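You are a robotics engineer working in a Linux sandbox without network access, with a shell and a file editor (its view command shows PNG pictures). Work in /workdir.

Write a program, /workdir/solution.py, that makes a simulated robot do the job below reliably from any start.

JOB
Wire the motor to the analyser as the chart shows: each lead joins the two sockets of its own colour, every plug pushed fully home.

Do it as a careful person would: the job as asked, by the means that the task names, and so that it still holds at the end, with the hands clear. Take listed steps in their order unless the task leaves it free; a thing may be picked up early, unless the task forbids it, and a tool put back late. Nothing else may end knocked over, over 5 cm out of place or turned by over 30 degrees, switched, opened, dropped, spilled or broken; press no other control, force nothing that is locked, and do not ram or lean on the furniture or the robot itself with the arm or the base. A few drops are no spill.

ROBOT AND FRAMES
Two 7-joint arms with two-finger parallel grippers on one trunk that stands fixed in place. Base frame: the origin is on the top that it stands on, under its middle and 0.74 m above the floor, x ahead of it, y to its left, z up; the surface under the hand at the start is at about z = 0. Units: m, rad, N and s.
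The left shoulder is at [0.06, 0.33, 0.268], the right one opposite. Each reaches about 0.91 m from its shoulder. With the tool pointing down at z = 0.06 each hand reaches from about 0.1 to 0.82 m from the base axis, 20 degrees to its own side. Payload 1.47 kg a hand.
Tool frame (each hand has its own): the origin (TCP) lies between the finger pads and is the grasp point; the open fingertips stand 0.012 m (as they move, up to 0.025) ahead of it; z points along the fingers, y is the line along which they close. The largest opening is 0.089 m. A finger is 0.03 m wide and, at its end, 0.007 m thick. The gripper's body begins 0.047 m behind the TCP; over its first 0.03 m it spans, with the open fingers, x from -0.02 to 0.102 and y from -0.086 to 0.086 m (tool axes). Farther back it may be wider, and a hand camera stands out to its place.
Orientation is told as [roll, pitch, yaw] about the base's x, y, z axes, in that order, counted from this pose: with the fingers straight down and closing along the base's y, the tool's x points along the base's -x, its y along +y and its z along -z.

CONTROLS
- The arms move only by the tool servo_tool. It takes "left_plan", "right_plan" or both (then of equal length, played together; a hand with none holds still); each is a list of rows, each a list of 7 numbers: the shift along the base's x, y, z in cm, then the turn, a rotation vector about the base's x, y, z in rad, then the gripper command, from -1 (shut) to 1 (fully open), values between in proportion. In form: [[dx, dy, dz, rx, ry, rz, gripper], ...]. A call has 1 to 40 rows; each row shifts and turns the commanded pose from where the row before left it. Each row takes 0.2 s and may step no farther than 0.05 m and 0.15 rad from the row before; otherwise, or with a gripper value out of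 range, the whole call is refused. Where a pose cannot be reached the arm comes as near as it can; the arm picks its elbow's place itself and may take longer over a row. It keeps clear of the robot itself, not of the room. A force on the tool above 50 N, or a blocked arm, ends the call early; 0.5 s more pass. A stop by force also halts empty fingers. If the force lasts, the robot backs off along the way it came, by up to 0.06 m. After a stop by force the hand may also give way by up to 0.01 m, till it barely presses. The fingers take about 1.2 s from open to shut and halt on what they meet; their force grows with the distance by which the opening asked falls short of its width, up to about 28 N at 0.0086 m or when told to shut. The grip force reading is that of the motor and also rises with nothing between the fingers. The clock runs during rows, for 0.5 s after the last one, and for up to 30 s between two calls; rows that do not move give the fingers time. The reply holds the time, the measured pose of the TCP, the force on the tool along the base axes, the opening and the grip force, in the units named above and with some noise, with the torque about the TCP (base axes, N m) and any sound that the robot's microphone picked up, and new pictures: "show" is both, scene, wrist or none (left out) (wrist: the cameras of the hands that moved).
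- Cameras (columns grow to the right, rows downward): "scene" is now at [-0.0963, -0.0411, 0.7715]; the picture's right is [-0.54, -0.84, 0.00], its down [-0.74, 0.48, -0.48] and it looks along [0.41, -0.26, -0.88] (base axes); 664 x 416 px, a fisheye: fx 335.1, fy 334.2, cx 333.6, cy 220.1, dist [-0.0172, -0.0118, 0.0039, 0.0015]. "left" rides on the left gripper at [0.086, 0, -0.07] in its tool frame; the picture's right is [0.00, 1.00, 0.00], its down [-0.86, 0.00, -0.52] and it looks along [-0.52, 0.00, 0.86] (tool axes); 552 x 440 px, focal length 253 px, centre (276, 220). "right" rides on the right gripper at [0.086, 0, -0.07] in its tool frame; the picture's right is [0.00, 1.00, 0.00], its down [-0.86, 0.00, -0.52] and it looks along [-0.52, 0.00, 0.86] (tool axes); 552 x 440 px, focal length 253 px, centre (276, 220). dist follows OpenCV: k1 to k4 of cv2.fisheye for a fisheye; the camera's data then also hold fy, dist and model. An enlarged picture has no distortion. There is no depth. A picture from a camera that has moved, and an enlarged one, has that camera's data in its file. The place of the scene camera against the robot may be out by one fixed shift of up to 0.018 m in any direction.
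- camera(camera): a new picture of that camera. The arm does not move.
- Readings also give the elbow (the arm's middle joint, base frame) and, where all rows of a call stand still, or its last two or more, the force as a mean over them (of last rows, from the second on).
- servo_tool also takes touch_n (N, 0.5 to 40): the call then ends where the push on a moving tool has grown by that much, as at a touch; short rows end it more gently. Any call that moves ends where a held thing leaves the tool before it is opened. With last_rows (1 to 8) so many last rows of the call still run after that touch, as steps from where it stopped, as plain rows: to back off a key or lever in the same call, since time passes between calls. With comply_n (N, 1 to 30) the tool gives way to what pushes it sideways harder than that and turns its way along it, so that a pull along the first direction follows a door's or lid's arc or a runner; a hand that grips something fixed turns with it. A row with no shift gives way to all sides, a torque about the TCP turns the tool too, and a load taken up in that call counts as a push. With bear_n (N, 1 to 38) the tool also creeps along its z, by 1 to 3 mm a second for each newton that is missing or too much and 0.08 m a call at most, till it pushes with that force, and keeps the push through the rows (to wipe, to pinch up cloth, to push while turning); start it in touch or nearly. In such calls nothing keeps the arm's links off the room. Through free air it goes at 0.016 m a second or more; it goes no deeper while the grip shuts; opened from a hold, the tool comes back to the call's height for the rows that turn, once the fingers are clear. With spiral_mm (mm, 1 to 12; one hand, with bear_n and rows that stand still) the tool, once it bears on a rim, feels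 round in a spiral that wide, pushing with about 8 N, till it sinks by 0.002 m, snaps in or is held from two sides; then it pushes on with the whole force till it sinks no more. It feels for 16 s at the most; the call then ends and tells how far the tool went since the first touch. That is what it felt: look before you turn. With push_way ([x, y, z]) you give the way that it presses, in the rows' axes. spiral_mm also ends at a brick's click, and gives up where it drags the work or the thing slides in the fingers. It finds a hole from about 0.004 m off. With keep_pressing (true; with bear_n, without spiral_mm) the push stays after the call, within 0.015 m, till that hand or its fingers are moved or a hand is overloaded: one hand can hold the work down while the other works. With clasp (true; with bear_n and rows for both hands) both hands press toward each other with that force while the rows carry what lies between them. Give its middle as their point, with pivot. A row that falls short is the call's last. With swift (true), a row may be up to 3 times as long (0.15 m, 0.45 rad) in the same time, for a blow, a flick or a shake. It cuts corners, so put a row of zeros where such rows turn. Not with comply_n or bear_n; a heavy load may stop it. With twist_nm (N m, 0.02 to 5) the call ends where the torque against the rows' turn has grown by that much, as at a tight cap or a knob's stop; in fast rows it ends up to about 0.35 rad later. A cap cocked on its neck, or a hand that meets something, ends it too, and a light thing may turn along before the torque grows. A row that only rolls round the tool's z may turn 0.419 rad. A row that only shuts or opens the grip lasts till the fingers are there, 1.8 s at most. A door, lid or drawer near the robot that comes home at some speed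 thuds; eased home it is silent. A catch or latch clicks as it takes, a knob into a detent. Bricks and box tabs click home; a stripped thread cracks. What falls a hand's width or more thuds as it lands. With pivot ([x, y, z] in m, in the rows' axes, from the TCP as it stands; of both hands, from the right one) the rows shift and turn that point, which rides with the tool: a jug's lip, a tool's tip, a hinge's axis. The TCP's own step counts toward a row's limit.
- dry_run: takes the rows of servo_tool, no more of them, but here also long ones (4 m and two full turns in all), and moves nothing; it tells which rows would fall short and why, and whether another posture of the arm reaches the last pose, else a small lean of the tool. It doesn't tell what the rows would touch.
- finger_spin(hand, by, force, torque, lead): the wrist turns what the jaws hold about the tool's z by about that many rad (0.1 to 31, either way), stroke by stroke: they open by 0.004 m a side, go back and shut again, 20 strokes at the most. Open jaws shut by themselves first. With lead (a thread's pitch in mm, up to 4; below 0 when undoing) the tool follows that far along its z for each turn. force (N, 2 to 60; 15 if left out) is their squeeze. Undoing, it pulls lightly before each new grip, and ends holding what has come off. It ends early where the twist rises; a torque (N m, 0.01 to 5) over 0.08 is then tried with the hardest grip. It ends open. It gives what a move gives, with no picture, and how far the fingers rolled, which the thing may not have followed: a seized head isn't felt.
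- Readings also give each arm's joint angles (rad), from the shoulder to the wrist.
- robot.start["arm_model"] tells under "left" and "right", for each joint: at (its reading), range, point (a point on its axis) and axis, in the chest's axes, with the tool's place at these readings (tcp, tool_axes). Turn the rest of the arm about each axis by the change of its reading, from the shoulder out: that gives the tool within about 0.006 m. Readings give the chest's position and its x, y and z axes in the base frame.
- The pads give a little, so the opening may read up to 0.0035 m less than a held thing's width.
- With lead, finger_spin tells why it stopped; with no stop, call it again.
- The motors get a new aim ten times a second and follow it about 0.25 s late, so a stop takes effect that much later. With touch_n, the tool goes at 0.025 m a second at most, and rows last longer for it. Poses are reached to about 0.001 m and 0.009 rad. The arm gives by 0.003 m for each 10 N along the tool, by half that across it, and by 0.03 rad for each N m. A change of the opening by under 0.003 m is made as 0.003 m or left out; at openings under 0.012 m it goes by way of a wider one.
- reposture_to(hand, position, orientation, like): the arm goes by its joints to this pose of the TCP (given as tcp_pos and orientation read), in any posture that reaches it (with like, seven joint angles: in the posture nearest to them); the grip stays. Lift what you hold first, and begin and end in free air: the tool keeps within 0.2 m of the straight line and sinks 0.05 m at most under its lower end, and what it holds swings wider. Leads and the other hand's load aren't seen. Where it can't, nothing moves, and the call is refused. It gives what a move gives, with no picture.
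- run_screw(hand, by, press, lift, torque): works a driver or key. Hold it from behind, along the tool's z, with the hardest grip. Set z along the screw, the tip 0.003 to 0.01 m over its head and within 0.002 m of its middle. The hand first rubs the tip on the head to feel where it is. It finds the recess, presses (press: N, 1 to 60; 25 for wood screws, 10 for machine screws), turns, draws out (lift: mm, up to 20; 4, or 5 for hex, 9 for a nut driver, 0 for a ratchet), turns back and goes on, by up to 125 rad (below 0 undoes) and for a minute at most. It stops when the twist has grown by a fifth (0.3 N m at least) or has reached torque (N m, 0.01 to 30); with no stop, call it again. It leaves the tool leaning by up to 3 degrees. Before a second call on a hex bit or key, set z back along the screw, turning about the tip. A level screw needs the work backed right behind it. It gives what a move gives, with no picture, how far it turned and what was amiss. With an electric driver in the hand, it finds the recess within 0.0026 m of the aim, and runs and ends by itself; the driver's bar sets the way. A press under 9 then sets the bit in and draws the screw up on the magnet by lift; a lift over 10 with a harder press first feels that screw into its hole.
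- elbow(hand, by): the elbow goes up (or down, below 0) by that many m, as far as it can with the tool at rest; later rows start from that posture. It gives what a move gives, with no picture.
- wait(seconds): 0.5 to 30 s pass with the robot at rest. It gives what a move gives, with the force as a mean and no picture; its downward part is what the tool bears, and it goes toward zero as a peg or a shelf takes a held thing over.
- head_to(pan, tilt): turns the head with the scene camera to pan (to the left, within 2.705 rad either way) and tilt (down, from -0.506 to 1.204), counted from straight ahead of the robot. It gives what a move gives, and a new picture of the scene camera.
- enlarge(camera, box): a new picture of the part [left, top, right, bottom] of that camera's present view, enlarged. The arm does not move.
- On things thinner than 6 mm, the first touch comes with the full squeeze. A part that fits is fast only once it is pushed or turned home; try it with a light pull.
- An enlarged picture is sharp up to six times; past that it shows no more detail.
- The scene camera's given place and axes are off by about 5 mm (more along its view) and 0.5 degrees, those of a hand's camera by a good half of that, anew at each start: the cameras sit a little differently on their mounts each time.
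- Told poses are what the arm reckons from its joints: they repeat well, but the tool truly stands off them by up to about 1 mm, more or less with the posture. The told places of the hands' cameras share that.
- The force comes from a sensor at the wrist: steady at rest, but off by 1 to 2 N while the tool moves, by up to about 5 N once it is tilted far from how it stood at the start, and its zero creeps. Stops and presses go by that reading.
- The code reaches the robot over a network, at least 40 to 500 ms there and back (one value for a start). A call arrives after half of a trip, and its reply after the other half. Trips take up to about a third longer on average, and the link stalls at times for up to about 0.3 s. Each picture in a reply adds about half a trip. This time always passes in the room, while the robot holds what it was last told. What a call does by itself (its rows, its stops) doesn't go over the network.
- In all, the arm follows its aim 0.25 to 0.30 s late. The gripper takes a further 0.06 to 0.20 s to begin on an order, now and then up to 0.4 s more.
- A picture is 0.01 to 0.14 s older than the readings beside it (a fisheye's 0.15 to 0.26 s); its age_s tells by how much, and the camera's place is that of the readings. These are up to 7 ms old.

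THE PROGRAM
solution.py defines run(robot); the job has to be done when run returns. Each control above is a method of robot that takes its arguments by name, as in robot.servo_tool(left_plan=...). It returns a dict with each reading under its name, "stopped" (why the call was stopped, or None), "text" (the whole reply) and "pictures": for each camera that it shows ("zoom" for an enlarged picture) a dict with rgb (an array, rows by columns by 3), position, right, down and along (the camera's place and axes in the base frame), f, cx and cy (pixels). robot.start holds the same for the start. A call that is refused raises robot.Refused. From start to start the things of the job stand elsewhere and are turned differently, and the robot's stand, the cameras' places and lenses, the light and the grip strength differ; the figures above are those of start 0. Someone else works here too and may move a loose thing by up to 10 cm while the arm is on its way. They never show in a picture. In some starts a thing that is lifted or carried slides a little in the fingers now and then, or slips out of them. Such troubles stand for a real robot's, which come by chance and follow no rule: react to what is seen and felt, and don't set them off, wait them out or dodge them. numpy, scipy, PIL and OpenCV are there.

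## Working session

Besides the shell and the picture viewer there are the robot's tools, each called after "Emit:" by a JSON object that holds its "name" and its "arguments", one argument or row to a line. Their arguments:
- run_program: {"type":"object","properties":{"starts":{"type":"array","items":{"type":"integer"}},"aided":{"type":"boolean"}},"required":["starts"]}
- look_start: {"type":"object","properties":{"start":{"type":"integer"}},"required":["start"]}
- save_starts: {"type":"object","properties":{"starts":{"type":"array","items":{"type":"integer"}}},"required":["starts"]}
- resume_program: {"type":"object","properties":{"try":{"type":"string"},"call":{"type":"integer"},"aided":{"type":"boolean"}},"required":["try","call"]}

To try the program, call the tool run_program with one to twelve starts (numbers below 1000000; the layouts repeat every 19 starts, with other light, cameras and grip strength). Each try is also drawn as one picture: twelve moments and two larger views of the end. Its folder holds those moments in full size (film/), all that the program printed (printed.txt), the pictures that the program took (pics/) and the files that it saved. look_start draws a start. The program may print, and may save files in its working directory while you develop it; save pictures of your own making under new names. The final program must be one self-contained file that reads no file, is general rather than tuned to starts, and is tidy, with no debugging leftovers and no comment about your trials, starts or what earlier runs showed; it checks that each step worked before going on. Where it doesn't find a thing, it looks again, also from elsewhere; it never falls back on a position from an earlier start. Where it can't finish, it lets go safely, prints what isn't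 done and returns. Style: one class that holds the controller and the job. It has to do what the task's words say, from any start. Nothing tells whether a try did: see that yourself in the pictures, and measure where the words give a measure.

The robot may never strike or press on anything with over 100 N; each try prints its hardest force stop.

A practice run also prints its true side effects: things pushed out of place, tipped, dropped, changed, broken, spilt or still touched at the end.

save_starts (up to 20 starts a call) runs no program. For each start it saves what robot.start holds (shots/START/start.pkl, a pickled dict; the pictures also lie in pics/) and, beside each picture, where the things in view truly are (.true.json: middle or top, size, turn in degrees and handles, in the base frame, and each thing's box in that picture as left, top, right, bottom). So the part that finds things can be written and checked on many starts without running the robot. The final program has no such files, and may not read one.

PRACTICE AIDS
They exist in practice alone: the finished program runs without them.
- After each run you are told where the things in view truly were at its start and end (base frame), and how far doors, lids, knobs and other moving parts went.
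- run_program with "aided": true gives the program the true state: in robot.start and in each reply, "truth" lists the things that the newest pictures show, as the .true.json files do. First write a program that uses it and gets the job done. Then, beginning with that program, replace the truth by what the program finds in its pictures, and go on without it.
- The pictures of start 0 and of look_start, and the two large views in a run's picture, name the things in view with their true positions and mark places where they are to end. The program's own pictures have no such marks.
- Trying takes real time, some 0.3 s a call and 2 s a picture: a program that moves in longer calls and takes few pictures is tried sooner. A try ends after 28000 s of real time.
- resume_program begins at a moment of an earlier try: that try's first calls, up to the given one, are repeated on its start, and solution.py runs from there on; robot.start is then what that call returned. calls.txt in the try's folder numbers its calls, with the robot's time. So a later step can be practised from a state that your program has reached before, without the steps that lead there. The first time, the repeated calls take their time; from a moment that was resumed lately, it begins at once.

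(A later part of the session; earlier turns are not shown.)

```bash
cd /workdir; cat dev/parts/00*.py dev/parts/05*.py dev/parts/10*.py dev/parts/12*.py dev/parts/14*.py dev/parts/16*.py
```

```text
"""Wires the motor to the analyser: every lead into the two sockets of its colour."""
import cv2
import numpy as np
from scipy.spatial.transform import Rotation

HANDS = ("left", "right")
UP = np.array([0.0, 0.0, 1.0])

# The arm at zero angles, from its shoulder.
MIRROR = {"left": -1.0, "right": 1.0}
ELBOW = np.array([0.0525, 0.0, 0.293])
WRIST = np.array([-0.025, 0.0, 0.6355])
TCP = np.array([-0.101, 0.0, 0.8823])
JOINT_POINTS = np.array([[0, 0, 0], [0, 0, 0], [0, 0, 0], ELBOW, WRIST, WRIST, TCP])
TOOL_AT_ZERO = np.diag([-1.0, -1.0, 1.0])
TOOL_DOWN = np.diag([-1.0, 1.0, -1.0])
PARKED = np.array([0.5, -0.2, -0.45, 1.7, -0.1, 1.65, -1.5])

# Balls that fill the links (link, x, y, z, radius) and the gripper's body (tool x, y, z, radius).
LINK_BALLS = np.array([
    [0, 0, 0, -0.245, 0.065], [0, 0, 0, -0.19, 0.052], [0, 0, 0, -0.14, 0.052],
    [1, 0, 0, -0.08, 0.054], [1, 0, 0, 0, 0.056], [1, 0, 0.05, 0, 0.052],
    [2, 0, 0.09, 0, 0.055], [2, 0, 0.09, 0.06, 0.052], [2, 0, 0.085, 0.125, 0.055],
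    [2, 0, 0.01, 0.135, 0.054], [2, 0, 0, 0.19, 0.05],
    [3, 0.015, 0, 0.24, 0.052], [3, 0.0525, 0, 0.293, 0.054],
    [4, 0.0525, -0.075, 0.293, 0.052], [4, 0.015, -0.075, 0.345, 0.05],
    [4, -0.025, -0.07, 0.395, 0.052], [4, -0.025, -0.01, 0.41, 0.048],
    [5, -0.025, 0, 0.47, 0.044], [5, -0.025, -0.01, 0.52, 0.046],
    [5, -0.025, -0.045, 0.575, 0.04], [5, -0.025, -0.055, 0.6355, 0.044],
    [6, -0.025, 0, 0.6355, 0.046], [6, -0.101, 0, 0.62, 0.046],
    [6, -0.09, 0, 0.665, 0.048], [6, -0.101, 0, 0.71, 0.043]])
HAND_BALLS = np.array([
    [0, 0.018, -0.135, 0.039], [0, -0.018, -0.135, 0.039], [0, 0.022, -0.1, 0.036], [0, -0.022, -0.1, 0.036],
    [0, 0.024, -0.068, 0.033], [0, -0.024, -0.068, 0.033], [0, 0.05, -0.165, 0.012], [0, -0.05, -0.165, 0.012],
    [-0.046, 0, -0.095, 0.018], [-0.046, 0, -0.11, 0.018], [0.093, 0, -0.082, 0.021], [0.06, 0, -0.105, 0.014],
    [0, 0.055, -0.045, 0.014], [0, -0.055, -0.045, 0.014], [0, 0.03, -0.028, 0.016], [0, -0.03, -0.028, 0.016]])
BALL_LINK = np.r_[LINK_BALLS[:, 0].astype(int), np.full(len(HAND_BALLS), 7)]
BALL_RADIUS = np.r_[LINK_BALLS[:, 4], HAND_BALLS[:, 3]]
BALL_MARGIN = np.where(BALL_LINK < 7, 0.02, 0.006)
SELF_PAIRS = np.nonzero((BALL_LINK[:, None] <= 2) & (BALL_LINK[None, :] >= 5))

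# The gripper: full opening, and the middles of the pads' round tip corners (tool x, z).
FULL_WIDTH = 0.0888
PAD_CORNERS = np.array([[-0.011, 0.0, 0.021], [0.011, 0.0, 0.021]])
PAD_ROUNDING = 0.004
CAMERA_PLACE = np.array([0.086, 0.0, -0.07])

# The camera post between the arms, and the height below which cords may arch.
POST_BOXES = [((-0.05, -0.05, 0), (0.045, 0.05, 0.05)), ((-0.1, -0.035, 0.05), (0.068, 0.035, 0.115)),
              ((-0.16, -0.035, 0.1), (0.02, 0.035, 0.9))]
CORD_HEIGHT = 0.16

# The rig, from the middle of its foot: x away from the row of sockets, y toward the motor.
FACE = 0.044
ROW = -0.037
ROUND_SOCKETS = {"motor": (0.125, 0.095, 0.065), "analyser": (-0.064, -0.094, -0.124)}
FLAT_SOCKETS = {"motor": 0.0325, "analyser": -0.032}
RIG_BOXES = [((-0.072, -0.155, 0), (0.072, 0.155, 0.008)), ((-0.063, -0.146, 0), (0.06, 0.146, FACE)),
             ((0.005, 0.05, 0), (0.06, 0.15, 0.053))]

# The chart: half its width, the length of its board, and how far that leans back.
CHART_HALF, CHART_LENGTH, CHART_LEAN = 0.21, 0.283, 0.36

# Hue of each paint in degrees: where it starts, is sure, stops being sure and ends.
HUES = {"blue": (190, 203, 240, 255), "yellow": (37, 43, 64, 74), "orange": (4, 10, 33, 39),
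        "gold": (15, 28, 62, 80), "green": (85, 105, 170, 185)}
PHASES = ("blue", "yellow", "orange")


def unit(v):
    v = np.asarray(v, float)
    return v / np.maximum(np.linalg.norm(v, axis=-1, keepdims=True), 1e-12)


def about(axis, angle):
    """Rotation matrices about the x, y or z axis (0, 1, 2), for any array of angles."""
    angle = np.asarray(angle, float)
    out = np.zeros(angle.shape + (3, 3))
    i, j = (axis + 1) % 3, (axis + 2) % 3
    out[..., axis, axis] = 1
    out[..., i, i] = out[..., j, j] = np.cos(angle)
    out[..., j, i] = np.sin(angle)
    out[..., i, j] = -out[..., j, i]
    return out


def apply(R, v):
    return (R @ np.asarray(v, float)[..., None])[..., 0]


def turned(vector):
    return Rotation.from_rotvec(vector).as_matrix()


def turn_between(a, b):
    return Rotation.from_matrix(b @ a.T).as_rotvec()


def wrapped(angle):
    return (angle + np.pi) % (2 * np.pi) - np.pi


def heading(v):
    return np.arctan2(v[1], v[0])


def tool_axes(yaw, lean):
    """Fingers leaning toward the camera's side, which faces the robot at yaw 0."""
    return about(2, yaw) @ about(1, lean) @ TOOL_DOWN


def box(low, high, origin=(0, 0, 0), axes=np.eye(3)):
    low, high = np.array(low, float), np.array(high, float)
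    return origin + axes @ (low + high) / 2, axes, (high - low) / 2


def box_gap(points, boxes):
    """Signed distance from each point to the nearest box."""
    gap = np.full(points.shape[:-1], np.inf)
    for centre, axes, half in boxes:
        out = np.abs((points - centre) @ axes) - half
        gap = np.minimum(gap, np.sqrt((np.maximum(out, 0) ** 2).sum(-1)) + np.minimum(out.max(-1), 0))
    return gap


def steps(poses, shift, turn):
    """The straight way through the poses in short steps, without the first pose."""
    out = []
    for (p0, R0), (p1, R1) in zip(poses, poses[1:]):
        w = turn_between(R0, R1)
        n = int(np.ceil(max(np.linalg.norm(p1 - p0) / shift, np.linalg.norm(w) / turn, 1e-6)))
        out += [(p0 + (p1 - p0) * t, turned(w * t) @ R0) for t in np.arange(1, n + 1) / n]
    return out


def project(view, points):
    x, y, z = np.moveaxis((points - view["position"]) @ view["axes"], -1, 0)
    if view.get("model") == "fisheye":
        r = np.maximum(np.hypot(x, y), 1e-9)
        angle = np.arctan2(r, z)
        scale = angle * np.polyval(np.r_[view["dist"][::-1], 1], angle ** 2) / r
    else:
        scale = 1 / np.maximum(z, 1e-6)
    return np.stack([view["f"] * x * scale + view["cx"], view.get("fy", view["f"]) * y * scale + view["cy"]], -1)


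def corrected(view, error):
    """The view with its camera shifted and turned on its mount."""
    mount = view["mount"]
    return dict(view, position=view["position"] + mount @ error[:3], axes=turned(mount @ error[3:]) @ view["axes"])


def sample(view, points, image=None):
    """What the picture shows at points of the room; NaN outside the picture."""
    uv = (project(view, points) - 0.5).astype(np.float32).reshape(-1, points.shape[-2], 2)
    image = view["image"] if image is None else image
    out = cv2.remap(image, np.clip(uv, -9, 9999), None, cv2.INTER_LINEAR, borderValue=(np.nan,) * 3)
    return out.reshape(points.shape[:-1] + image.shape[2:])


def ramp(value, start, end):
    return np.clip((value - start) / (end - start), 0, 1)


def paint(colours, name):
    """How surely colours (red, green, blue from 0 to 1) are of a paint; 0 where nothing is seen."""
    flat = np.nan_to_num(colours, nan=1.0).astype(np.float32).reshape(-1, 1, 3)
    hue, saturation, value = cv2.cvtColor(flat, cv2.COLOR_RGB2HSV).reshape(-1, 3).T.reshape((3,) + colours.shape[:-1])

    def hued(name):
        a, b, c, d = HUES[name]
        return ramp(hue, a, b) * ramp(hue, d, c)

    green = hued("green") * ramp(saturation, 0.08, 0.2) * ramp(saturation * value, 0.02, 0.05)
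    vivid = ramp(saturation, 0.3, 0.5) * ramp(saturation * value, 0.1, 0.2)
    if name == "green":
        return green
    if name == "black":
        return ramp(value, 0.5, 0.3) * (1 - green) * (1 - vivid)
    if name == "silver":
        return ramp(value, 0.08, 0.2) * (1 - green) * (1 - vivid)
    if name == "white":
        return ramp(value, 0.4, 0.6) * ramp(saturation, 0.3, 0.18)
    if name == "vivid":
        return vivid * (1 - green)
    if name == "gold":
        return hued(name) * ramp(saturation, 0.1, 0.3)
    return hued(name) * vivid


def circle(corners):
    angles = (np.arange(corners) + 0.5) * 2 * np.pi / corners
    return np.column_stack([np.cos(angles), np.sin(angles)])


def oblong(half_x, half_y, rounding):
    return np.sign(circle(12)) * (half_x - rounding, half_y - rounding) + rounding * circle(12)


def solid(*sections):
    """The corners of a convex part from its cross-sections, each a z and an outline."""
    return np.array([(x, y, z) for z, outline in sections for x, y in outline])


def plug_parts(lead):
    """A plug from the middle of its shoulder, z along the pin and y across its wider side."""
    if lead == "black":
        body, tongue = oblong(0.006, 0.0085, 0.001), oblong(0.00225, 0.006, 0.0003)
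        return [(solid((-0.024, body), (0, body)), lead),
                (solid((-0.034, 0.0026 * circle(12)), (-0.024, 0.004 * circle(12))), lead),
                (solid((0, tongue), (0.0075, tongue), (0.009, tongue * (0.6, 0.9))), "silver")]
    body, pin = 0.00704 * circle(8), 0.00175 * circle(12)
    return [(solid((-0.024, body), (0, body)), lead),
            (solid((-0.034, 0.0026 * circle(12)), (-0.024, 0.004 * circle(12))), lead),
            (solid((0, pin), (0.012, pin), (0.014, 0.5 * pin)), "gold")]


def rig_parts():
    """The marks on the rig's white faces."""
    marks = [((ROW, y), 0.00925 * circle(24), "vivid") for places in ROUND_SOCKETS.values() for y in places]
    marks += [((ROW, y), oblong(0.008, 0.0115, 0.002), "black") for y in FLAT_SOCKETS.values()]
    marks += [((x, -0.128), 0.005 * circle(16), "black") for x in (0.0195, 0.0415)]
    marks += [((0.031, -0.066), oblong(0.0205, 0.046, 0.0001), "black")]
    return [(solid((FACE, outline + middle)), name) for middle, outline, name in marks]


def outline(view, parts, pose):
    """Points on a thing's outline in a view: their places on the thing, outward normals and parts' numbers."""
    p, R = pose
    pixel = np.linalg.norm(p - view["position"]) / view["f"]
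    hulls = []
    for corners, _ in parts:
        uv = project(view, corners @ R.T + p).clip(-1e4, 1e4).astype(np.float32)
        order = cv2.convexHull(uv, returnPoints=False)[:, 0]
        way = np.roll(uv[order], -1, 0) - uv[order]
        hulls.append((corners[order], uv[order], np.linalg.norm(way, axis=1), unit(way)[:, ::-1] * (1, -1)))
    found = []
    for k, (corners, uv, length, normal) in enumerate(hulls):
        ends = np.cumsum(length)
        at = np.arange(0.5, ends[-1], max(0.001 / pixel, 1.5))
        side = np.searchsorted(ends, at)
        back = ((ends[side] - at) / np.maximum(length[side], 1e-9))[:, None]
        after = (side + 1) % len(uv)
        spots = uv[after] + back * (uv[side] - uv[after])
        clear = np.ones(len(at), bool)
        for _, other, _, outward in hulls[:k] + hulls[k + 1:]:
            clear &= (spots @ outward.T - (other * outward).sum(1)).max(1) > 0.0004 / pixel
        points = corners[after] + back * (corners[side] - corners[after])
        found.append((points[clear], normal[side][clear], np.full(clear.sum(), k)))
    return [np.concatenate(column) for column in zip(*found)]


def edges(view, parts, pose, reach):
    """Looks across a thing's outline for its true edge. Gives points, normals, the edge's pixels and its strength."""
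    points, normals, part = outline(view, parts, pose)
    placed = points @ pose[1].T + pose[0]
    uv = project(view, placed)
    seen = ((uv > 3) & (uv < np.array(view["image"].shape[1::-1]) - 3)).all(1)
    points, normals, part, uv = points[seen], normals[seen], part[seen], uv[seen]
    if not seen.any():
        return points, normals, uv, np.zeros(0), 1.0
    pixel = np.linalg.norm(placed[seen] - view["position"], axis=1).mean() / view["f"]
    step = max(reach / pixel / 10, 0.5)
    span, half = max(int(reach / pixel / step), 3), int(np.clip(np.ceil(1.5 / step), 2, 3))
    across = np.arange(-span - half, span + half + 1) * step
    grid = (uv[:, None, None] - 0.5 + across[:, None, None] * normals[:, None, None]
            + max(step, 0.7) * np.array([[-1], [0], [1]]) * (normals[:, ::-1] * (1, -1))[:, None, None])
    profile = cv2.remap(view["image"], grid.astype(np.float32).reshape(len(uv), -1, 2), None, cv2.INTER_LINEAR,
                        borderMode=cv2.BORDER_REPLICATE).reshape(len(uv), -1, 3, 3).mean(2)
    window = np.lib.stride_tricks.sliding_window_view(profile, half, axis=1).mean(-1)
    inner, outer = window[:, :-half - 1], window[:, half + 1:]
    change = np.linalg.norm(inner - outer, axis=-1)
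    gate = np.zeros_like(change)
    for name in {name for _, name in parts}:
        mine = np.isin(part, [k for k, (_, other) in enumerate(parts) if other == name])
        if mine.any():
            alike = 0.6 if name in ("gold", "silver") else 0.95
            gate[mine] = paint(inner[mine], name) * (1 - alike * paint(outer[mine], name))
    near = cv2.dilate(gate, np.ones((1, 3)))
    peak = change >= cv2.dilate(change, np.ones((1, 3)))
    strength = near * peak * ramp(change, 0.02, 0.2)
    rows = np.arange(len(uv))
    best = (strength * np.exp(-0.5 * np.linspace(-1, 1, 2 * span + 1) ** 2))[:, 1:-1].argmax(1) + 1
    before, top, after = (change[rows, best + k] for k in (-1, 0, 1))
    offset = best - span + np.clip(0.5 * (before - after) / np.minimum(before - 2 * top + after, -1e-6), -0.5, 0.5)
    return points, normals, uv + step * offset[:, None] * normals, strength[rows, best], pixel


def fit(arrange, spread, reaches=(0.004, 0.003, 0.002, 0.0012, 0.0008)):
    """Moves models onto the edges in pictures.

    arrange(x) lists (view, parts, pose) for the parameters x, which are near zero within `spread`.
    Gives x and, for each entry of the list, the share of its outline that was found in place.
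    """
    spread = np.asarray(spread, float)
    x = np.zeros(len(spread))
    for reach in reaches:
        matches = [edges(*entry, reach) for entry in arrange(x)]

        def misses(x):
            return np.concatenate([
                ((project(view, points @ R.T + p) - found) * normals).sum(1) * pixel
                for (view, _, (p, R)), (points, normals, found, _, pixel) in zip(arrange(x), matches)])

        miss = misses(x)
        slope = np.column_stack([(misses(x + 1e-3 * nudge) - miss) / 1e-3 for nudge in np.diag(spread)])
        strength = np.concatenate([m[3] for m in matches])
        noise = np.concatenate([np.full(len(m[3]), 0.00015 + 0.3 * m[4]) for m in matches])
        change = np.zeros(len(x))
        scale = np.maximum(0.25 * reach, noise)
        for _ in range(8):
            weight = 0.15 * strength / (scale * noise) / (1 + ((miss + slope @ change) / scale) ** 2)
            change = -np.linalg.solve(slope.T * weight @ slope + np.eye(len(x)), slope.T @ (weight * miss) + x / spread)
        x = x + change * spread
    good = strength * np.exp(-0.5 * ((miss + slope @ change) / (1.3 * noise)) ** 2)
    shares = np.split(good, np.cumsum([len(m[3]) for m in matches])[:-1])
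    return x, [share.sum() / max(len(share), 40) for share in shares]


def nudged(pose, x):
    """A pose shifted by x[:3] and turned by x[3:6], both along its own axes."""
    return pose[0] + pose[1] @ x[:3], pose[1] @ turned(x[3:6])


def stencil(res, *patches):
    """A pattern from patches (x from, x to, y from, y to, value); later ones cover earlier ones."""
    reach = np.abs(np.array(patches)[:, :4]).reshape(-1, 2, 2).max((0, 2))
    x, y = np.meshgrid(*(np.arange(-n, n + 1) * res for n in np.ceil(reach / res)), indexing="ij")
    pattern = np.zeros(x.shape, np.float32)
    for x0, x1, y0, y1, value in patches:
        pattern[(x >= x0) & (x <= x1) & (y >= y0) & (y <= y1)] = value
    return np.where(pattern > 0, pattern / pattern[pattern > 0].sum(), pattern / -pattern[pattern < 0].sum())


def level_grid(middle, half, res):
    x, y = np.meshgrid(*(np.arange(-h, h, res) for h in half), indexing="ij")
    return np.stack([x, y, 0 * x], -1) + middle


def search(plan, pattern, yaws):
    """For each cell of a plan, the best score of a pattern turned about its middle, and the yaw of that."""
    size = int(np.hypot(*pattern.shape)) // 2 * 2 + 1
    scores = []
    for yaw in yaws:
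        warp = cv2.getRotationMatrix2D((np.array(pattern.shape[::-1]) - 1) / 2, np.degrees(yaw), 1)
        warp[:, 2] += (size - np.array(pattern.shape[::-1])) / 2
        kernel = cv2.warpAffine(pattern, warp, (size, size))
        scores.append(cv2.filter2D(plan.astype(np.float32), -1, kernel, borderType=cv2.BORDER_CONSTANT))
    return np.max(scores, 0), np.asarray(yaws)[np.argmax(scores, 0)]


def plug_axes(direction, roll=0.0):
    """Axes of a plug whose pin points that way: x upward, y level but for the roll."""
    across = unit(np.cross(direction, UP + 1e-6))
    return np.column_stack([np.cross(across, direction), across, direction]) @ about(2, roll)


def rest_height(parts, axes):
    return -min((corners @ axes[2]).min() for corners, _ in parts)


def finger_hulls(width):
    """Convex parts of the gripper that its own camera sees, in tool axes."""
    hulls = [[(x, y, z) for x in (-0.04, 0.036) for y in (-0.06, 0.06) for z in (-0.06, -0.04)]]
    for side in (-1, 1):
        inner = width / 2 - 0.001
        finger = [(inner, -0.02), (inner, 0.026), (inner + 0.01, 0.026), (inner + 0.017, 0.02), (inner + 0.02, -0.03)]
        links = [(inner, -0.012), (inner + 0.02, -0.012), (0.088, -0.05), (0.01, -0.05)]
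        hulls += [[(x, side * y, z) for x in (-0.017, 0.017) for y, z in part] for part in (finger, links)]
    return [np.array(hull) for hull in hulls]


def box_corners(centre, axes, half):
    return centre + np.array([(x, y, z) for x in (-1, 1) for y in (-1, 1) for z in (-1, 1)]) * half @ axes.T


def likeness(maps, lead, middles, directions):
    """How well plugs with these body middles and pin directions agree with the paint maps of views."""
    half = 0.0085 if lead == "black" else 0.0065
    pin = 0.004 if lead == "black" else 0.0
    inside = [(s, t * half) for s in (-0.009, -0.003, 0.003, 0.009) for t in (-0.65, 0, 0.65)]
    inside += [(-0.015, -0.002), (-0.015, 0.002), (-0.019, 0), (-0.023, 0), (-0.028, 0)]
    outside = [(s, t * (half + 0.003)) for s in (-0.009, 0, 0.009) for t in (-1, 1)]
    outside += [(s, t) for s in (-0.019, 0.017, 0.021) for t in (-0.006, 0.006)] + [(0.031, 0), (0.035, 0)]
    metal = [(s, t * pin) for s in (0.016, 0.019) for t in (-1, 1)]
    s, t = np.array(inside + outside + metal).T
    a, b = len(inside), len(inside) + len(outside)
    score = 0
    for view, colours in maps:
        side = unit(np.cross(directions, middles - view["position"]))
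        points = middles[:, None] + s[:, None] * directions[:, None] + t[:, None] * side[:, None]
        seen = np.nan_to_num(sample(view, points, colours))
        score = score + seen[:, :a, 0].mean(1) - seen[:, a:b, 0].mean(1) + 0.25 * seen[:, b:, 1].mean(1)
    return score / len(maps)
```

```bash
cd /workdir; cat dev/parts/20*.py dev/parts/30*.py dev/parts/40*.py dev/parts/45*.py dev/parts/50*.py
```

```text
class Wiring:
    def __init__(self, robot):
        self.robot = robot
        self.now = robot.start
        model = robot.start["arm_model"]
        self.shoulder = {h: np.add(robot.start["chest position"], model[h]["point"][0]) for h in HANDS}
        self.limits = {h: np.array(model[h]["range"]) for h in HANDS}
        self.opening = {h: FULL_WIDTH for h in HANDS}
        self.snapped = False
        self.mount_error = {camera: np.zeros(6) for camera in (*HANDS, "scene")}
        self.last_view = {camera: self.as_view(camera, robot.start["pictures"][camera]) for camera in HANDS}
        self.room = [box(low, high) for low, high in POST_BOXES]
        self.rig = None
        self.sockets = {}
        self.plugged = []

    def socket_pose(self, name):
        origin, axes = self.rig
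        return origin + axes @ (ROW, self.sockets[name], FACE), axes

    # ------------------------------------------------------------------ arm model

    def frames(self, hand, q):
        q = np.asarray(q, float)
        R = np.broadcast_to(np.eye(3), q.shape[:-1] + (3, 3))
        t = np.broadcast_to(self.shoulder[hand], q.shape[:-1] + (3,))
        Rs, ts = [R], [t]
        for i, point in enumerate(JOINT_POINTS):
            after = R @ (about(1, q[..., i]) if i % 2 else about(2, MIRROR[hand] * q[..., i]))
            t = t + (R - after) @ point
            R = after
            Rs.append(R)
            ts.append(t)
        return np.stack(Rs, -3), np.stack(ts, -2)

    def forward(self, hand, q):
        R, t = self.frames(hand, q)
        return R[..., 7, :, :] @ TCP + t[..., 7, :], R[..., 7, :, :] @ TOOL_AT_ZERO

    def balls(self, hand, q):
        R, t = self.frames(hand, q)
        local = np.vstack([LINK_BALLS[:, 1:4] * [1, MIRROR[hand], 1], TCP + HAND_BALLS[:, :3] @ TOOL_AT_ZERO])
        return apply(R[..., BALL_LINK, :, :], local) + t[..., BALL_LINK, :]

    def postures(self, hand, p, R, step=0.06):
        """All sets of joint angles that reach a pose, sampled along the last joint."""
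        s = MIRROR[hand]
        low, high = self.limits[hand].T
        q7 = np.tile(np.arange(low[6], high[6], step), 4)
        branch, flip = np.repeat([[1, -1, 1, -1], [1, 1, -1, -1]], len(q7) // 4, axis=1)
        R6 = R @ TOOL_AT_ZERO @ about(2, -s * q7)
        reach = p + R6 @ (WRIST - TCP) - self.shoulder[hand]
        fore = WRIST - ELBOW
        a, b = np.linalg.norm(ELBOW), np.linalg.norm(fore)
        with np.errstate(invalid="ignore", divide="ignore"):
            q4 = np.arccos(((reach ** 2).sum(1) - a * a - b * b) / (2 * a * b))
            q4 += np.arctan2(ELBOW[0], ELBOW[2]) - np.arctan2(fore[0], fore[2])
            R4 = about(1, q4)
            u0, u = unit(ELBOW + R4 @ fore), unit(reach)
            cos = (R4[:, :, 2] * u0).sum(1)
            n0 = unit(R4[:, :, 2] - cos[:, None] * u0)
            along = (R6[:, :, 1] * u).sum(1)
            across = unit(R6[:, :, 1] - along[:, None] * u)
            c = -cos * along / np.sqrt((1 - cos ** 2) * (1 - along ** 2))
            n = c[:, None] * across + (branch * np.sqrt(1 - c * c))[:, None] * np.cross(u, across)
        R3 = np.stack([u, n, np.cross(u, n)], -1) @ np.stack([u0, n0, np.cross(u0, n0)], -2)
        rest = np.swapaxes(R3 @ R4, 1, 2) @ R6
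        q = np.column_stack([
            s * np.arctan2(flip * R3[:, 1, 2], flip * R3[:, 0, 2]), flip * np.arccos(np.clip(R3[:, 2, 2], -1, 1)),
            s * np.arctan2(flip * R3[:, 2, 1], -flip * R3[:, 2, 0]), q4,
            s * np.arctan2(-rest[:, 0, 1], rest[:, 1, 1]), np.arctan2(-rest[:, 2, 0], rest[:, 2, 2]), q7])
        return q[((q > low) & (q < high)).all(1)]

    def follow(self, hand, q, p, R):
        """The least joint motion from the postures q to a near pose, as the robot's servo makes it."""
        for _ in range(2):
            Rs, ts = self.frames(hand, q)
            tcp = Rs[..., 7, :, :] @ TCP + ts[..., 7, :]
            axes = np.stack([Rs[..., i, :, 1] if i % 2 else MIRROR[hand] * Rs[..., i, :, 2] for i in range(7)], -2)
            points = apply(Rs[..., :7, :, :], JOINT_POINTS) + ts[..., :7, :]
            Jt = np.concatenate([np.cross(axes, tcp[..., None, :] - points), axes], -1)
            D = R @ np.swapaxes(Rs[..., 7, :, :] @ TOOL_AT_ZERO, -1, -2)
            turn = (D - np.swapaxes(D, -1, -2))[..., [2, 0, 1], [1, 2, 0]] / 2
            miss = np.concatenate([p - tcp, turn], -1)[..., None]
            q = q + (Jt @ np.linalg.solve(np.swapaxes(Jt, -1, -2) @ Jt + 1e-5 * np.eye(6), miss))[..., 0]
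        return q

    def standing_plugs(self):
        return [box((-0.007, -0.008, 0), (0.007, 0.008, 0.036), *self.socket_pose(socket)) for socket in self.plugged]

    def obstacles(self):
        rig = [box(low, high, *self.rig) for low, high in RIG_BOXES] if self.rig else []
        return self.room + rig + self.standing_plugs()

    def clearance(self, hand, q, floor=0.0):
        """Room to spare in postures q (m): to the world, the other arm, the arm itself and the joints' ends."""
        balls = self.balls(hand, q)
        moving = BALL_LINK >= 2
        centres, reach = balls[..., moving, :], (BALL_RADIUS + BALL_MARGIN)[moving]
        other = HANDS[hand == "left"]
        others = self.balls(other, self.joints(other))
        apart = (centres ** 2).sum(-1)[..., None] - 2 * centres @ others.T + (others ** 2).sum(-1)
        gap = np.minimum(box_gap(centres, self.obstacles()), (np.sqrt(apart) - BALL_RADIUS - 0.02).min(-1))
        gap = np.minimum(gap, centres[..., 2] - floor * (BALL_LINK[moving] >= 5))
        i, j = SELF_PAIRS
        own = np.linalg.norm(balls[..., i, :] - balls[..., j, :], axis=-1) - BALL_RADIUS[i] - BALL_RADIUS[j] - 0.01
        low, high = self.limits[hand].T
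        ends = 0.15 * (np.minimum(q - low, high - q).min(-1) - 0.04)
        return np.minimum(np.minimum((gap - reach).min(-1), own.min(-1)), ends)

    def trace(self, hand, q, poses):
        """Plays a way of the tool from the postures q. Gives the postures at its end and the least clearance."""
        q = np.array(q, float, ndmin=2)
        least = self.clearance(hand, q)
        for p, R in steps(poses, 0.035, 0.2):
            live = np.flatnonzero(least > -0.03)
            if not len(live):
                break
            after = self.follow(hand, q[live], p, R)
            smooth = 0.2 * (0.55 - np.abs(after - q[live]).max(-1))
            least[live] = np.minimum(least[live], np.minimum(smooth, self.clearance(hand, after)))
            q[live] = after
        return q, least

    def free_air(self, hand, q):
        """Clearance of an empty hand that has to stay above the cords."""
        p, R = self.forward(hand, q)
        tips = p + 0.005 * R[..., 2]
        fingers = np.minimum(box_gap(tips, self.obstacles()) - 0.045, tips[..., 2] - 0.02 - CORD_HEIGHT)
        return np.minimum(self.clearance(hand, q, CORD_HEIGHT - 0.02), fingers)

    def route(self, hand, start, goal):
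        """Postures to pass on a free way by the joints, or None."""
        t = np.linspace(0, 1, 16)[:, None, None]
        need = min(0.005, *(self.free_air(hand, np.array([start, goal])) - 0.004))
        if self.free_air(hand, start + 0.5 * np.r_[t, t + 1] * (goal - start)).min() >= need:
            return [goal]
        rng = np.random.default_rng(0)
        for spread in (0.25, 0.5, 0.9):
            share = rng.uniform(0, 0.7, (80, 1))
            vias = (1 - share) * (start + goal) / 2 + share * PARKED + rng.normal(0, spread, (80, 7))
            vias = vias[self.free_air(hand, vias) > 0.015]
            for end in (start, goal):
                vias = vias[self.free_air(hand, end + t * (vias - end)).min(0) >= need]
            if len(vias):
                length = np.abs(vias - start).max(1) + np.abs(vias - goal).max(1)
                return [vias[length.argmin()], goal]
        return None

    # ------------------------------------------------------------------ moving

    def joints(self, hand):
        return np.array(self.now[hand + "_joint angles"])

    def pose(self, hand):
        turn = Rotation.from_euler("xyz", self.now[hand + "_orientation"]).as_matrix()
        return np.array(self.now[hand + "_tcp_pos"]), turn @ TOOL_DOWN

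    def force(self, hand):
        return np.array(self.now[hand + "_ft_force"])

    def width(self, hand):
        return self.now[hand + "_width"]

    def play(self, hand, rows, **options):
        """Runs rows of shift (m) and turn. Returns why they were stopped, if they were."""
        grip = float(np.clip(2 * self.opening[hand] / FULL_WIDTH - 1, -1, 1))
        rows = [[float(x) for x in (*np.multiply(row[:3], 100), *row[3:], grip)] for row in rows]
        for first in range(0, len(rows), 40):
            self.now = self.robot.servo_tool(**{hand + "_plan": rows[first:first + 40]}, **options)
            self.snapped |= "snap" in self.now["text"]
            if self.now["stopped"]:
                break
        return self.now["stopped"]

    def glide(self, hand, *poses, pace=0.03, touch=None):
        """Moves the tool through the poses if its way is free. Tells whether it met something, when it feels."""
        poses = [self.pose(hand), *poses]
        at_start = self.clearance(hand, self.joints(hand))
        if self.trace(hand, self.joints(hand), poses)[1][0] < min(-0.005, at_start - 0.002):
            raise RuntimeError("the arm's way is not free")
        way = poses[:1] + steps(poses, pace, min(0.14, 8 * pace))
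        rows = [np.r_[p1 - p0, turn_between(R0, R1)] for (p0, R0), (p1, R1) in zip(way, way[1:])]
        stopped = self.play(hand, rows, **({"touch_n": touch} if touch else {}))
        if stopped and touch and "as much as was asked" in stopped:
            return True
        if stopped:
            raise RuntimeError(stopped)
        if np.linalg.norm(self.pose(hand)[0] - poses[-1][0]) > 0.012:
            raise RuntimeError("the arm fell short")
        return False

    def shift(self, hand, by, **options):
        p, R = self.pose(hand)
        return self.glide(hand, (p + by, R), **options)

    def set_opening(self, hand, width):
        self.opening[hand] = width
        self.play(hand, [np.zeros(6)] * 2)

    def travel(self, hand, goal):
        """Takes the empty hand to a posture through free air."""
        way = self.route(hand, self.joints(hand), goal)
        if way is None:
            raise RuntimeError("no free way for the arm")
        for end in way:
            start = self.joints(hand)
            t = np.linspace(0, 1, 13)[:, None]
            tips = self.forward(hand, start + t * (end - start))[0]
            bow = np.linalg.norm(tips - tips[0] - t * (tips[-1] - tips[0]), axis=1).max()
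            sag = min(tips[0, 2], tips[-1, 2]) - tips[:, 2].min()
            parts = int(np.ceil(np.sqrt(max(bow / 0.15, sag / 0.035, 1e-6))))
            for q in np.linspace(start, end, parts + 1)[1:]:
                p, R = self.forward(hand, q)
                angles = Rotation.from_matrix(R @ TOOL_DOWN).as_euler("xyz")
                self.now = self.robot.reposture_to(
                    hand=hand, position=p.tolist(), orientation=angles.tolist(), like=q.tolist())
                if self.now["stopped"]:
                    raise RuntimeError(self.now["stopped"])

    def park(self, hand):
        if np.abs(self.joints(hand) - PARKED)[:6].max() > 0.1:
            self.travel(hand, np.r_[PARKED[:6], np.clip(self.joints(hand)[6], -2.6, 2.6)])

    def easiest(self, hand, postures, spare):
        """How good postures are: roomy first, then near to where the arm is."""
        away = np.abs(postures - self.joints(hand))
        return np.minimum(spare, 0.03) - 0.004 * away[:, :6].max(1) - 0.001 * away.sum(1)

    def go_to(self, hand, p, R):
        postures = self.postures(hand, p, R)
        spare = self.free_air(hand, postures)
        if not (spare > 0).any():
            return False
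        postures, spare = postures[spare > 0], spare[spare > 0]
        self.travel(hand, postures[self.easiest(hand, postures, spare).argmax()])
        return True

    # ------------------------------------------------------------------ pictures

    def as_view(self, camera, picture):
        view = dict(picture, camera=camera, position=np.array(picture["position"]),
                    axes=np.column_stack([picture["right"], picture["down"], picture["along"]]),
                    image=np.float32(picture["rgb"]) / 255, mount=np.eye(3))
        if camera in HANDS:
            view["tcp"], view["mount"] = self.pose(camera)
            view["width"] = self.width(camera)
        return corrected(view, self.mount_error[camera])

    def see(self, camera):
        self.last_view[camera] = self.as_view(camera, self.robot.camera(camera=camera)["pictures"][camera])
        return self.last_view[camera]

    def zoom(self, camera, target, size):
        """An enlarged view that spans `size` metres round a point."""
        whole = self.last_view[camera]
        if camera in HANDS:
            p, R = self.pose(camera)
            target = whole["tcp"] + whole["mount"] @ R.T @ (target - p)
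        limit = np.array(whole["image"].shape[1::-1])
        side = np.clip(size * whole["f"] / np.linalg.norm(target - whole["position"]), limit[0] / 6, limit[1])
        span = np.array([side, side * limit[1] / limit[0] if camera in HANDS else side])
        corner = np.clip(project(whole, target) - span / 2, 0, limit - span)
        reply = self.robot.enlarge(camera=camera, box=[int(x) for x in (*corner, *(corner + span))])
        return self.as_view(camera, reply["pictures"]["zoom"])

    def look_from(self, hand, target, yaw, distance=0.3):
        """Brings the hand's camera over a point, with the fingers down and out of its sight."""
        R = tool_axes(yaw, 0)
        return self.go_to(hand, target - R @ (CAMERA_PLACE + distance * unit((-0.42, 0, 1))), R)

    # ------------------------------------------------------------------ the bench

    def find_room(self, view):
        """Takes the table's left and far edges for walls, and finds the chart's foot."""
        grid = level_grid((0.4, 0.05, 0), (0.6, 0.75), 0.004)
        green = paint(sample(view, grid), "green")
        top = cv2.morphologyEx(np.uint8(green > 0.5), cv2.MORPH_OPEN, np.ones((5, 5)))
        _, labels, stats, _ = cv2.connectedComponentsWithStats(top)
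        points = grid[(labels > 0) & (stats[labels, cv2.CC_STAT_AREA] > 0.1 * top.sum())][:, :2]
        yaw = np.radians((cv2.minAreaRect(points.astype(np.float32))[2] + 45) % 90 - 45)
        axes = about(2, yaw)
        low, high = np.percentile(points @ axes[:2, :2], (0.3, 99.7), axis=0)
        self.table = box((*low, -1), (*high, 1), axes=axes)
        self.room = [box(*corners) for corners in POST_BOXES]
        self.room += [box((high[0], -2, -1), (3, 2, 2), axes=axes), box((-2, high[1], -1), (2, 3, 2), axes=axes)]
        w = CHART_HALF
        foot = stencil(0.004, (-0.02, 0.016, -w - 0.025, w + 0.025, -1), (0, 0.016, -w, w, 1))
        score, yaws = search(paint(sample(view, grid), "white") - green, foot, np.radians(np.arange(-40, 41, 2)))
        cell = np.unravel_index(score.argmax(), score.shape)
        if score[cell] < 0.9:
            raise RuntimeError("the chart is not seen")
        board = about(2, yaws[cell]) @ about(1, CHART_LEAN)
        self.room.append(box((0, -w, 0), (0.1, w, CHART_LENGTH), grid[cell], board))
        return grid[cell], yaws[cell], score[cell], low, high, yaw

    def find_rig(self, view):
        """Finds the rig anew by its white blocks and coloured rings."""
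        grid = level_grid((0.32, 0, FACE), (0.3, 0.42), 0.003)
        colours = sample(view, grid)
        blocks = stencil(0.003, (-0.07, 0.07, -0.155, 0.155, -1),
                         (-0.06, -0.02, 0.014, 0.142, 1), (-0.06, 0.058, -0.142, -0.012, 1))
        rings = stencil(0.003, (ROW - 0.016, ROW + 0.016, -0.14, 0.14, -1),
                        *((ROW - 0.007, ROW + 0.007, y - 0.007, y + 0.007, 1) for y in sum(ROUND_SOCKETS.values(), ())))
        best = -np.inf
        for yaw in np.radians(np.arange(-45, 46, 2.5)):
            score = search(paint(colours, "white"), blocks, [yaw])[0] + search(paint(colours, "vivid"), rings, [yaw])[0]
            if score.max() > best:
                best, pose = score.max(), (grid[np.unravel_index(score.argmax(), score.shape)] - FACE * UP, about(2, yaw))
        if best < 0.6:
            raise RuntimeError("the rig is not seen")
        return pose, best

    # ------------------------------------------------------------------ finding plugs

    def paint_map(self, view, lead):
        """A picture of the lead's paint, of pin metal and of thick spots of the paint, without what is known."""
        origin, axes = self.rig
        known = [box_corners(*b) for b in self.room[:len(POST_BOXES)] + self.room[-1:]]
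        known += [origin + corners @ axes.T for corners, _ in rig_parts()]
        known += [box_corners(*box(*RIG_BOXES[-1], *self.rig))] + [box_corners(*b) for b in self.standing_plugs()]
        if view["camera"] in HANDS:
            known += [view["tcp"] + hull @ view["mount"].T for hull in finger_hulls(view["width"])]
        own = paint(view["image"], lead)
        metal = paint(view["image"], "silver" if lead == "black" else "gold") * (1 - own * (lead == "black"))
        for corners in known:
            if ((corners - view["position"]) @ view["axes"][:, 2] > 0.01).all():
                cv2.fillConvexPoly(own, cv2.convexHull(project(view, corners).clip(-2e4, 2e4).astype(np.int32)), 0)
        pixel = max(view["position"][2], 0.1) / max(-view["axes"][2, 2], 0.7) / view["f"]
        near, wide = (cv2.GaussianBlur(own, (0, 0), blur / pixel) for blur in (0.0035, 0.012))
        return view, cv2.GaussianBlur(np.dstack([own, metal, near - 0.7 * wide]), (0, 0), 0.0005 / pixel)

    def guesses(self, views, lead, middle, half, heights):
        """Rough poses of loose plugs round a point, best first."""
        maps = [self.paint_map(view, lead) for view in views]
        plan = level_grid(middle * (1, 1, 0), half, 0.003)
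        grid = np.stack([plan + z * UP for z in heights])
        thick = np.min([np.nan_to_num(sample(view, grid, colours)[..., 2]) for view, colours in maps], 0)
        cells = np.argwhere(thick > 0.3)
        spots, rank = grid[tuple(cells.T)], thick[tuple(cells.T)]
        tilts = (0, 0.33) if len(heights) == 1 else np.arange(-0.6, 1.3, 0.3)
        ways = np.array([(np.cos(yaw) * np.cos(tilt), np.sin(yaw) * np.cos(tilt), -np.sin(tilt))
                         for yaw in np.arange(0, 2 * np.pi, 0.17) for tilt in tilts])
        rng = np.random.default_rng(0)
        free = (1, 1, len(heights) > 1)
        found = []
        while len(spots) and len(found) < 16:
            spot = spots[rank.argmax()]
            others = np.linalg.norm(spots - spot, axis=1) > 0.014
            spots, rank = spots[others], rank[others]
            first = ways[likeness(maps, lead, np.tile(spot, (len(ways), 1)), ways).argmax()]
            for way in (first, first * (-1, -1, 1)):
                place = spot
                for wobble in (1, 0.5, 0.25):
                    places = place + np.r_[[(0, 0, 0)], rng.normal(0, 0.004 * wobble, (150, 3))] * free
                    tried = unit(way + np.r_[[(0, 0, 0)], rng.normal(0, 0.25 * wobble, (150, 3))] * free)
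                    score = likeness(maps, lead, places, tried)
                    place, way = places[score.argmax()], tried[score.argmax()]
                found.append((score.max(), (place + 0.012 * way, plug_axes(way))))
        return [pose for score, pose in sorted(found, key=lambda f: -f[0]) if score > 0.55]

    def measure(self, views, lead, pose, lying):
        """Fits a plug to the edges in views; older views may be off a little. Gives its pose and the share seen."""
        parts = plug_parts(lead)

        def place(x):
            p, R = nudged(pose, x)
            return (np.r_[p[:2], rest_height(parts, R) + x[6]] if lying else p), R

        def arrange(x):
            p, R = place(x)
            return [(view, parts, (p + shift, R)) for view, shift in zip(views, np.r_[0, 0, 0, x[7:]].reshape(-1, 3))]

        spread = [0.01, 0.01, 0.01, 0.2, 0.2, 0.25 if lead == "black" else 0.1, 0.001]
        for view in views[1:]:
            spread += [0.001 if view["camera"] in HANDS else 0.003] * 3
        x, shares = fit(arrange, spread)
        return place(x), shares

    def loose_plugs(self, views, lead, middle, half, most=2):
        """The loose plugs of a lead round a point as (share of the outline seen, pose), best first."""
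        found = []
        searches = [(views[:1], [0.0065])] + [(views[:2], np.arange(0.007, 0.15, 0.004))] * (len(views) > 1)
        for used, heights in searches:
            for p, R in self.guesses(used, lead, middle, half, heights)[:2 * most + 2]:
                if any(share > 0.6 and np.linalg.norm(p - pose[0]) < 0.026 for share, pose in found):
                    continue
                for roll in (0, np.pi / 2) if lead == "black" else (0,):
                    pose, shares = self.measure(used, lead, (p, R @ about(2, roll)), len(used) == 1)
                    found.append((np.mean(shares), pose))
                    if found[-1][0] > 0.6:
                        break
            if sum(share > 0.6 for share, _ in found) >= most:
                break
        distinct = []
        for share, (p, R) in sorted(found, key=lambda f: -f[0]):
            body = p - 0.012 * R[:, 2]
            if share > 0.3 and all(np.linalg.norm(body - q + 0.012 * S[:, 2]) > 0.011 for _, (q, S) in distinct):
                distinct.append((share, (p, R)))
        return distinct[:most]
```

```bash
cd /workdir; cat solution.py; echo ------; cat dev/data.py; echo ------; cat mont.py; echo -----; for f in tmp/t*.py; do echo "### $f"; cat $f; done; ls shots; ls runs/015_start26
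```

```text
import sys,pickle,time; sys.path.insert(0,'/workdir/dev')
from job import *
class Dev(Wiring):
    log=[]
    def keep(s,tag,v):
        s.log.append((tag,{k:x for k,x in v.items() if k!='image'})); return v
def run(robot):
    w=Dev(robot); t0=time.time()
    for h in HANDS:
        ym=(w.balls('left',w.joints('left'))[:,1]+BALL_RADIUS).max()
        w.room=w.room[:3]+[box((-1,max(ym,0.47)+0.025,-1),(2,2,2))]
        w.park(h)
    w.now=robot.head_to(pan=0,tilt=1.15)
    w.last_view['scene']=w.keep('scene',w.as_view('scene',w.now['pictures']['scene']))
    T=w.now['truth']; w.log.append(('truth',T))
    for y in (0.21,-0.21): w.keep('half',w.zoom('scene',np.array([0.24,y,0]),0.5))
    import json,os
    T=json.load(open('/workdir/shots/%d/pics/000_scene.true.json'%(int(os.getcwd().split('start')[-1])%19)))['things']
    rig=[t for t in T if t['name']=='motor test rig'][0]; ch=[t for t in T if t['name']=='wiring chart'][0]
    w.rig=(np.array(rig['centre'])*[1,1,0],about(2,np.radians(rig['yaw']+90)))
    A=about(2,np.radians(ch['yaw']+90)); foot=np.array(ch['centre'])*[1,1,0]-A[:,0]*0.0965
    w.room=w.room[:3]+[box((-1,0.51,-1),(2,2,2)),box((0.68,-2,-1),(2,2,2)),box((0,-0.21,0),(0.1,0.21,0.283),foot,A@about(1,0.36))]
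    row=w.rig[0]+w.rig[1]@(ROW+0.01,0,FACE); yaw=heading(w.rig[1][:,0])
    for h in HANDS:
        n=0
        for dy in (0,MIRROR[h]*-np.pi/2,np.pi,MIRROR[h]*np.pi/2):
            if n==1 and dy==MIRROR[h]*-np.pi/2 and first==0: continue
            if n<2 and (w.look_from(h,row,yaw+dy,0.27) or w.look_from(h,row,yaw+dy,0.32)):
                w.keep('cal',w.see(h)); n+=1; first=dy; print(h,dy,w.now['t'],w.joints(h))
        w.park(h)
    pickle.dump(w.log,open('log.pkl','wb')); print(time.time()-t0)
------
import sys,pickle,json,time,types,glob,os; sys.path[:0]=['/workdir/dev','/workdir']
from job import *
import job
from mont import mont
np.set_printoptions(precision=4,suppress=True,linewidth=200)
def W(s=0): return Wiring(types.SimpleNamespace(start=pickle.load(open(f'/workdir/shots/{s%19}/start.pkl','rb'))))
def truth(s): return json.load(open(f'/workdir/shots/{s%19}/pics/000_scene.true.json'))['things']
def load(f,cam='scene'):
    p=json.load(open(f[:-4]+'.json')); p={k:(np.array(v) if isinstance(v,list) else v) for k,v in p.items()}
    p['rgb']=cv2.imread(f)[...,::-1].copy()
    v=dict(p,camera=cam,axes=np.column_stack([p['right'],p['down'],p['along']]),image=np.float32(p['rgb'])/255,mount=np.eye(3))
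    if cam!='scene':
        c,s=np.cos(0.5435),np.sin(0.5435)
        v['mount']=v['axes']@np.array([[0,1,0],[-c,0,-s],[-s,0,c]]); v['tcp']=v['position']-v['mount']@CAMERA_PLACE; v['width']=0.03
    return v
def thaw(v): return dict(v,image=np.float32(v['rgb'])/255)
def draw(view,items,scale=1,crop=None,reach=None):
    im=cv2.resize(view['rgb'][...,::-1],None,fx=scale,fy=scale,interpolation=cv2.INTER_CUBIC); allp=[]
    for parts,pose in items:
        pts,n,k=outline(view,parts,pose); uv=project(view,pts@pose[1].T+pose[0])*scale; allp.append(uv)
        for u in uv:
            if np.abs(u).max()<1e4: cv2.circle(im,(int(u[0]),int(u[1])),1,(255,0,255),-1)
        if reach:
            _,_,f,st,_=edges(view,parts,pose,reach)
            for u,a in zip(f*scale,st):
                if a>0.3: cv2.circle(im,(int(u[0]),int(u[1])),1,(255,255,0),-1)
    if crop:
        c=np.vstack(allp).mean(0); im=cv2.getRectSubPix(im,(crop,crop),(float(c[0]),float(c[1])))
    return im
------
import sys, cv2, numpy as np, glob, os
def mont(files, out, cols=2, scale=1.0):
    ims=[]
    for f in files:
        im=cv2.imread(f) if isinstance(f,str) else f
        if scale!=1: im=cv2.resize(im,None,fx=scale,fy=scale,interpolation=cv2.INTER_AREA if scale<1 else cv2.INTER_CUBIC)
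        if isinstance(f,str): cv2.putText(im,os.path.basename(f)[:-4],(3,14),0,0.5,(255,0,255),1)
        ims.append(im)
    h=max(i.shape[0] for i in ims); w=max(i.shape[1] for i in ims)
    rows=(len(ims)+cols-1)//cols
    M=np.zeros((rows*h,cols*w,3),np.uint8)
    for k,i in enumerate(ims): M[k//cols*h:k//cols*h+i.shape[0],k%cols*w:k%cols*w+i.shape[1]]=i
    cv2.imwrite(out,M)
if __name__=='__main__':
    # mont.py run cols scale n1 n2 ...
    run=glob.glob(f'runs/{sys.argv[1]}*')[0]
    fs=[]
    for n in sys.argv[4:]:
        if '-' in n:
            a,b=n.split('-')
            for k in range(int(a),int(b)+1): fs+=sorted(glob.glob(f'{run}/pics/{k:03d}_*.png'))
        else: fs+=sorted(glob.glob(f'{run}/pics/{int(n):03d}_*.png'))
    mont(fs,'tmp/m.png',int(sys.argv[2]),float(sys.argv[3]))
-----
### tmp/t1.py
import sys; sys.path.insert(0,'dev')
from data import *
L=pickle.load(open('runs/015_start26/log.pkl','rb'))
cal=[thaw(v) for t,v in L if t=='cal']; sc=[thaw(v) for t,v in L if t=='scene'][0]; half=[thaw(v) for t,v in L if t=='half']
w=W(26)
ps=[w.find_rig(v) for v in cal]
for (p,R),b in ps: print(p,np.degrees(heading(R[:,0])),b)
rig=(np.mean([p[0][0] for p in ps],0),ps[0][0][1]); parts=rig_parts()
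def arr(x):
    pose=nudged(rig,np.r_[x[:2],0,0,0,x[2]])
    return [(corrected(v,x[3:9] if v['camera']=='left' else x[9:15]),parts,pose) for v in cal]
t=time.time(); x,sh=fit(arr,[.01,.01,.05]+([.003]*3+[.008]*3)*2,(0.008,0.006,0.005,0.004,0.003,0.002,0.0012)); print(x,np.array(sh),time.time()-t)
A=arr(x); print(A[0][2][0],np.degrees(heading(A[0][2][1][:,0])))
ims=[]
for v,pa,po in A:
    g=level_grid((0,0,FACE),(0.075,0.16),0.0004)@po[1].T+po[0]
    im=np.uint8(np.nan_to_num(sample(v,g))*255)[...,::-1].copy()
    for c,n in pa: cv2.polylines(im,[np.int32((c[:,1::-1]+[0.16,0.075])/0.0004*16)],True,(255,0,255),1,cv2.LINE_AA,4)
    ims.append(im[::-1,::-1])
mont(ims,'tmp/m.png',2,1)
# free geometry
def arr2(y):
    B=arr(x+y[:15]); out=[]
    for v,pa,(p,R) in B:
        for k,part in enumerate(parts): out.append((v,[part],(p+R@np.r_[y[15+2*k:17+2*k],y[-1]],R)))
    return out
y,sh=fit(arr2,[1e-5]*3+([.003]*3+[.008]*3)*2+[0.001]*22+[0.001],(0.0015,0.0012)); print(y[:15]+x); print(y[15:-1].reshape(-1,2).T*1000,y[-1])
for v,pa,po in A:
    pts,n,f,st,px=edges(v,pa,po,0.0012); k=outline(v,pa,po)[2]; m=((f-project(v,pts@po[1].T+po[0]))*n).sum(1)*px*1000
    print(np.array([np.average(m[k==i],weights=st[k==i]+1e-9) for i in range(11)]).round(2),px)
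### tmp/t2.py
import sys; sys.path.insert(0,'dev')
from data import *
L=pickle.load(open('runs/015_start26/log.pkl','rb'))
cal=[thaw(v) for t,v in L if t=='cal']; half=[thaw(v) for t,v in L if t=='half']
w=W(26); parts=rig_parts(); ims=[]
for v in cal:
    rig=w.find_rig(v)[0]
    x,sh=fit(lambda x:[(v,parts,nudged(rig,x))],[.01,.01,.005,.01,.01,.05],(0.008,0.006,0.005,0.004,0.003,0.002,0.0012))
    po=nudged(rig,x); print(po[0],Rotation.from_matrix(po[1]).as_rotvec(),sh,v['f'],v['age_s'])
    ims.append(draw(v,[(parts,po)],2,800,0.002)[200:600])
mont(ims,'tmp/m.png',2,1)
### tmp/t3.py
exec(open('tmp/t1.py').read().split('t=time')[0])
R=(0.008,0.006,0.005,0.004,0.003,0.002,0.0012)
for n in range(1,8):
    x,sh=fit(arr,[.01,.01,.05]+([.003]*3+[.008]*3)*2,R[:n]); print(x,np.array(sh))
ims=[draw(v,[(pa,po)],2,800,0.008)[200:600] for v,pa,po in arr(np.zeros(15))]
mont(ims,'tmp/m.png',2,1)
### tmp/t4.py
import sys; sys.path.insert(0,'dev')
from data import *
ims=[]
for d in sorted(glob.glob('runs/01[345]_*'))[3:]:
    s=int(d.split('start')[1]); f=[x for x in sorted(glob.glob(d+'/pics/*scene.png')) if '000_' not in x][0]
    v=load(f); w=W(s); T=truth(s); g=[t for t in T if t['name']=='motor test rig'][0]
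    zs=[load(x) for x in sorted(glob.glob(d+'/pics/*zoom.png'))]
    rig=w.find_rig(v)[0]; w.rig=(np.array(g['centre'])*[1,1,0],about(2,np.radians(g['yaw']+90))); e0=np.r_[w.rig[0]-rig[0],0,0,0]
    x,sh=fit(lambda x:[(corrected(z,e0+x),rig_parts(),w.rig) for z in zs],[.01]*3+[.009]*3,(0.008,0.006,0.004,0.002,0.0015))
    zs=[corrected(z,e0+x) for z in zs]; w.find_room(corrected(v,e0+x)); print(s,e0+x,np.array(sh))
    for lead,z in (('yellow',zs[0]),('orange',zs[0]),('blue',zs[1]),('black',zs[1])):
        t=time.time(); r=w.loose_plugs([z],lead,np.array([0.25,0.21 if z is zs[0] else -0.21,0]),(0.3,0.3),3); out=[]
        for sh,(p,R) in r:
            c=p-R[:,2]*(0.0125 if lead=='black' else 0.01); tt=min([t for t in T if 'plug' in t['name']],key=lambda t:np.linalg.norm(c-t['centre']))
            out.append('%.2f %s yaw%.0f tilt%.0f roll%.0f'%(sh,((c-tt['centre'])*1000).round(0),np.degrees(wrapped(heading(R[:,2])-np.radians(tt['yaw']+90))),np.degrees(-np.arcsin(R[2,2])),np.degrees(np.arcsin(R[2,1]))))
            if len(ims)<24: ims.append(draw(z,[(plug_parts(lead),(p,R))],3,240))
        print('  ',lead,out,'%.1f'%(time.time()-t))
mont(ims,'tmp/m.png',8,1)
0
1
10
11
12
13
14
15
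16
17
18
2
3
4
5
6
7
8
9
calls.txt
film
film.png
log.pkl
pics
printed.txt
solution.py
```

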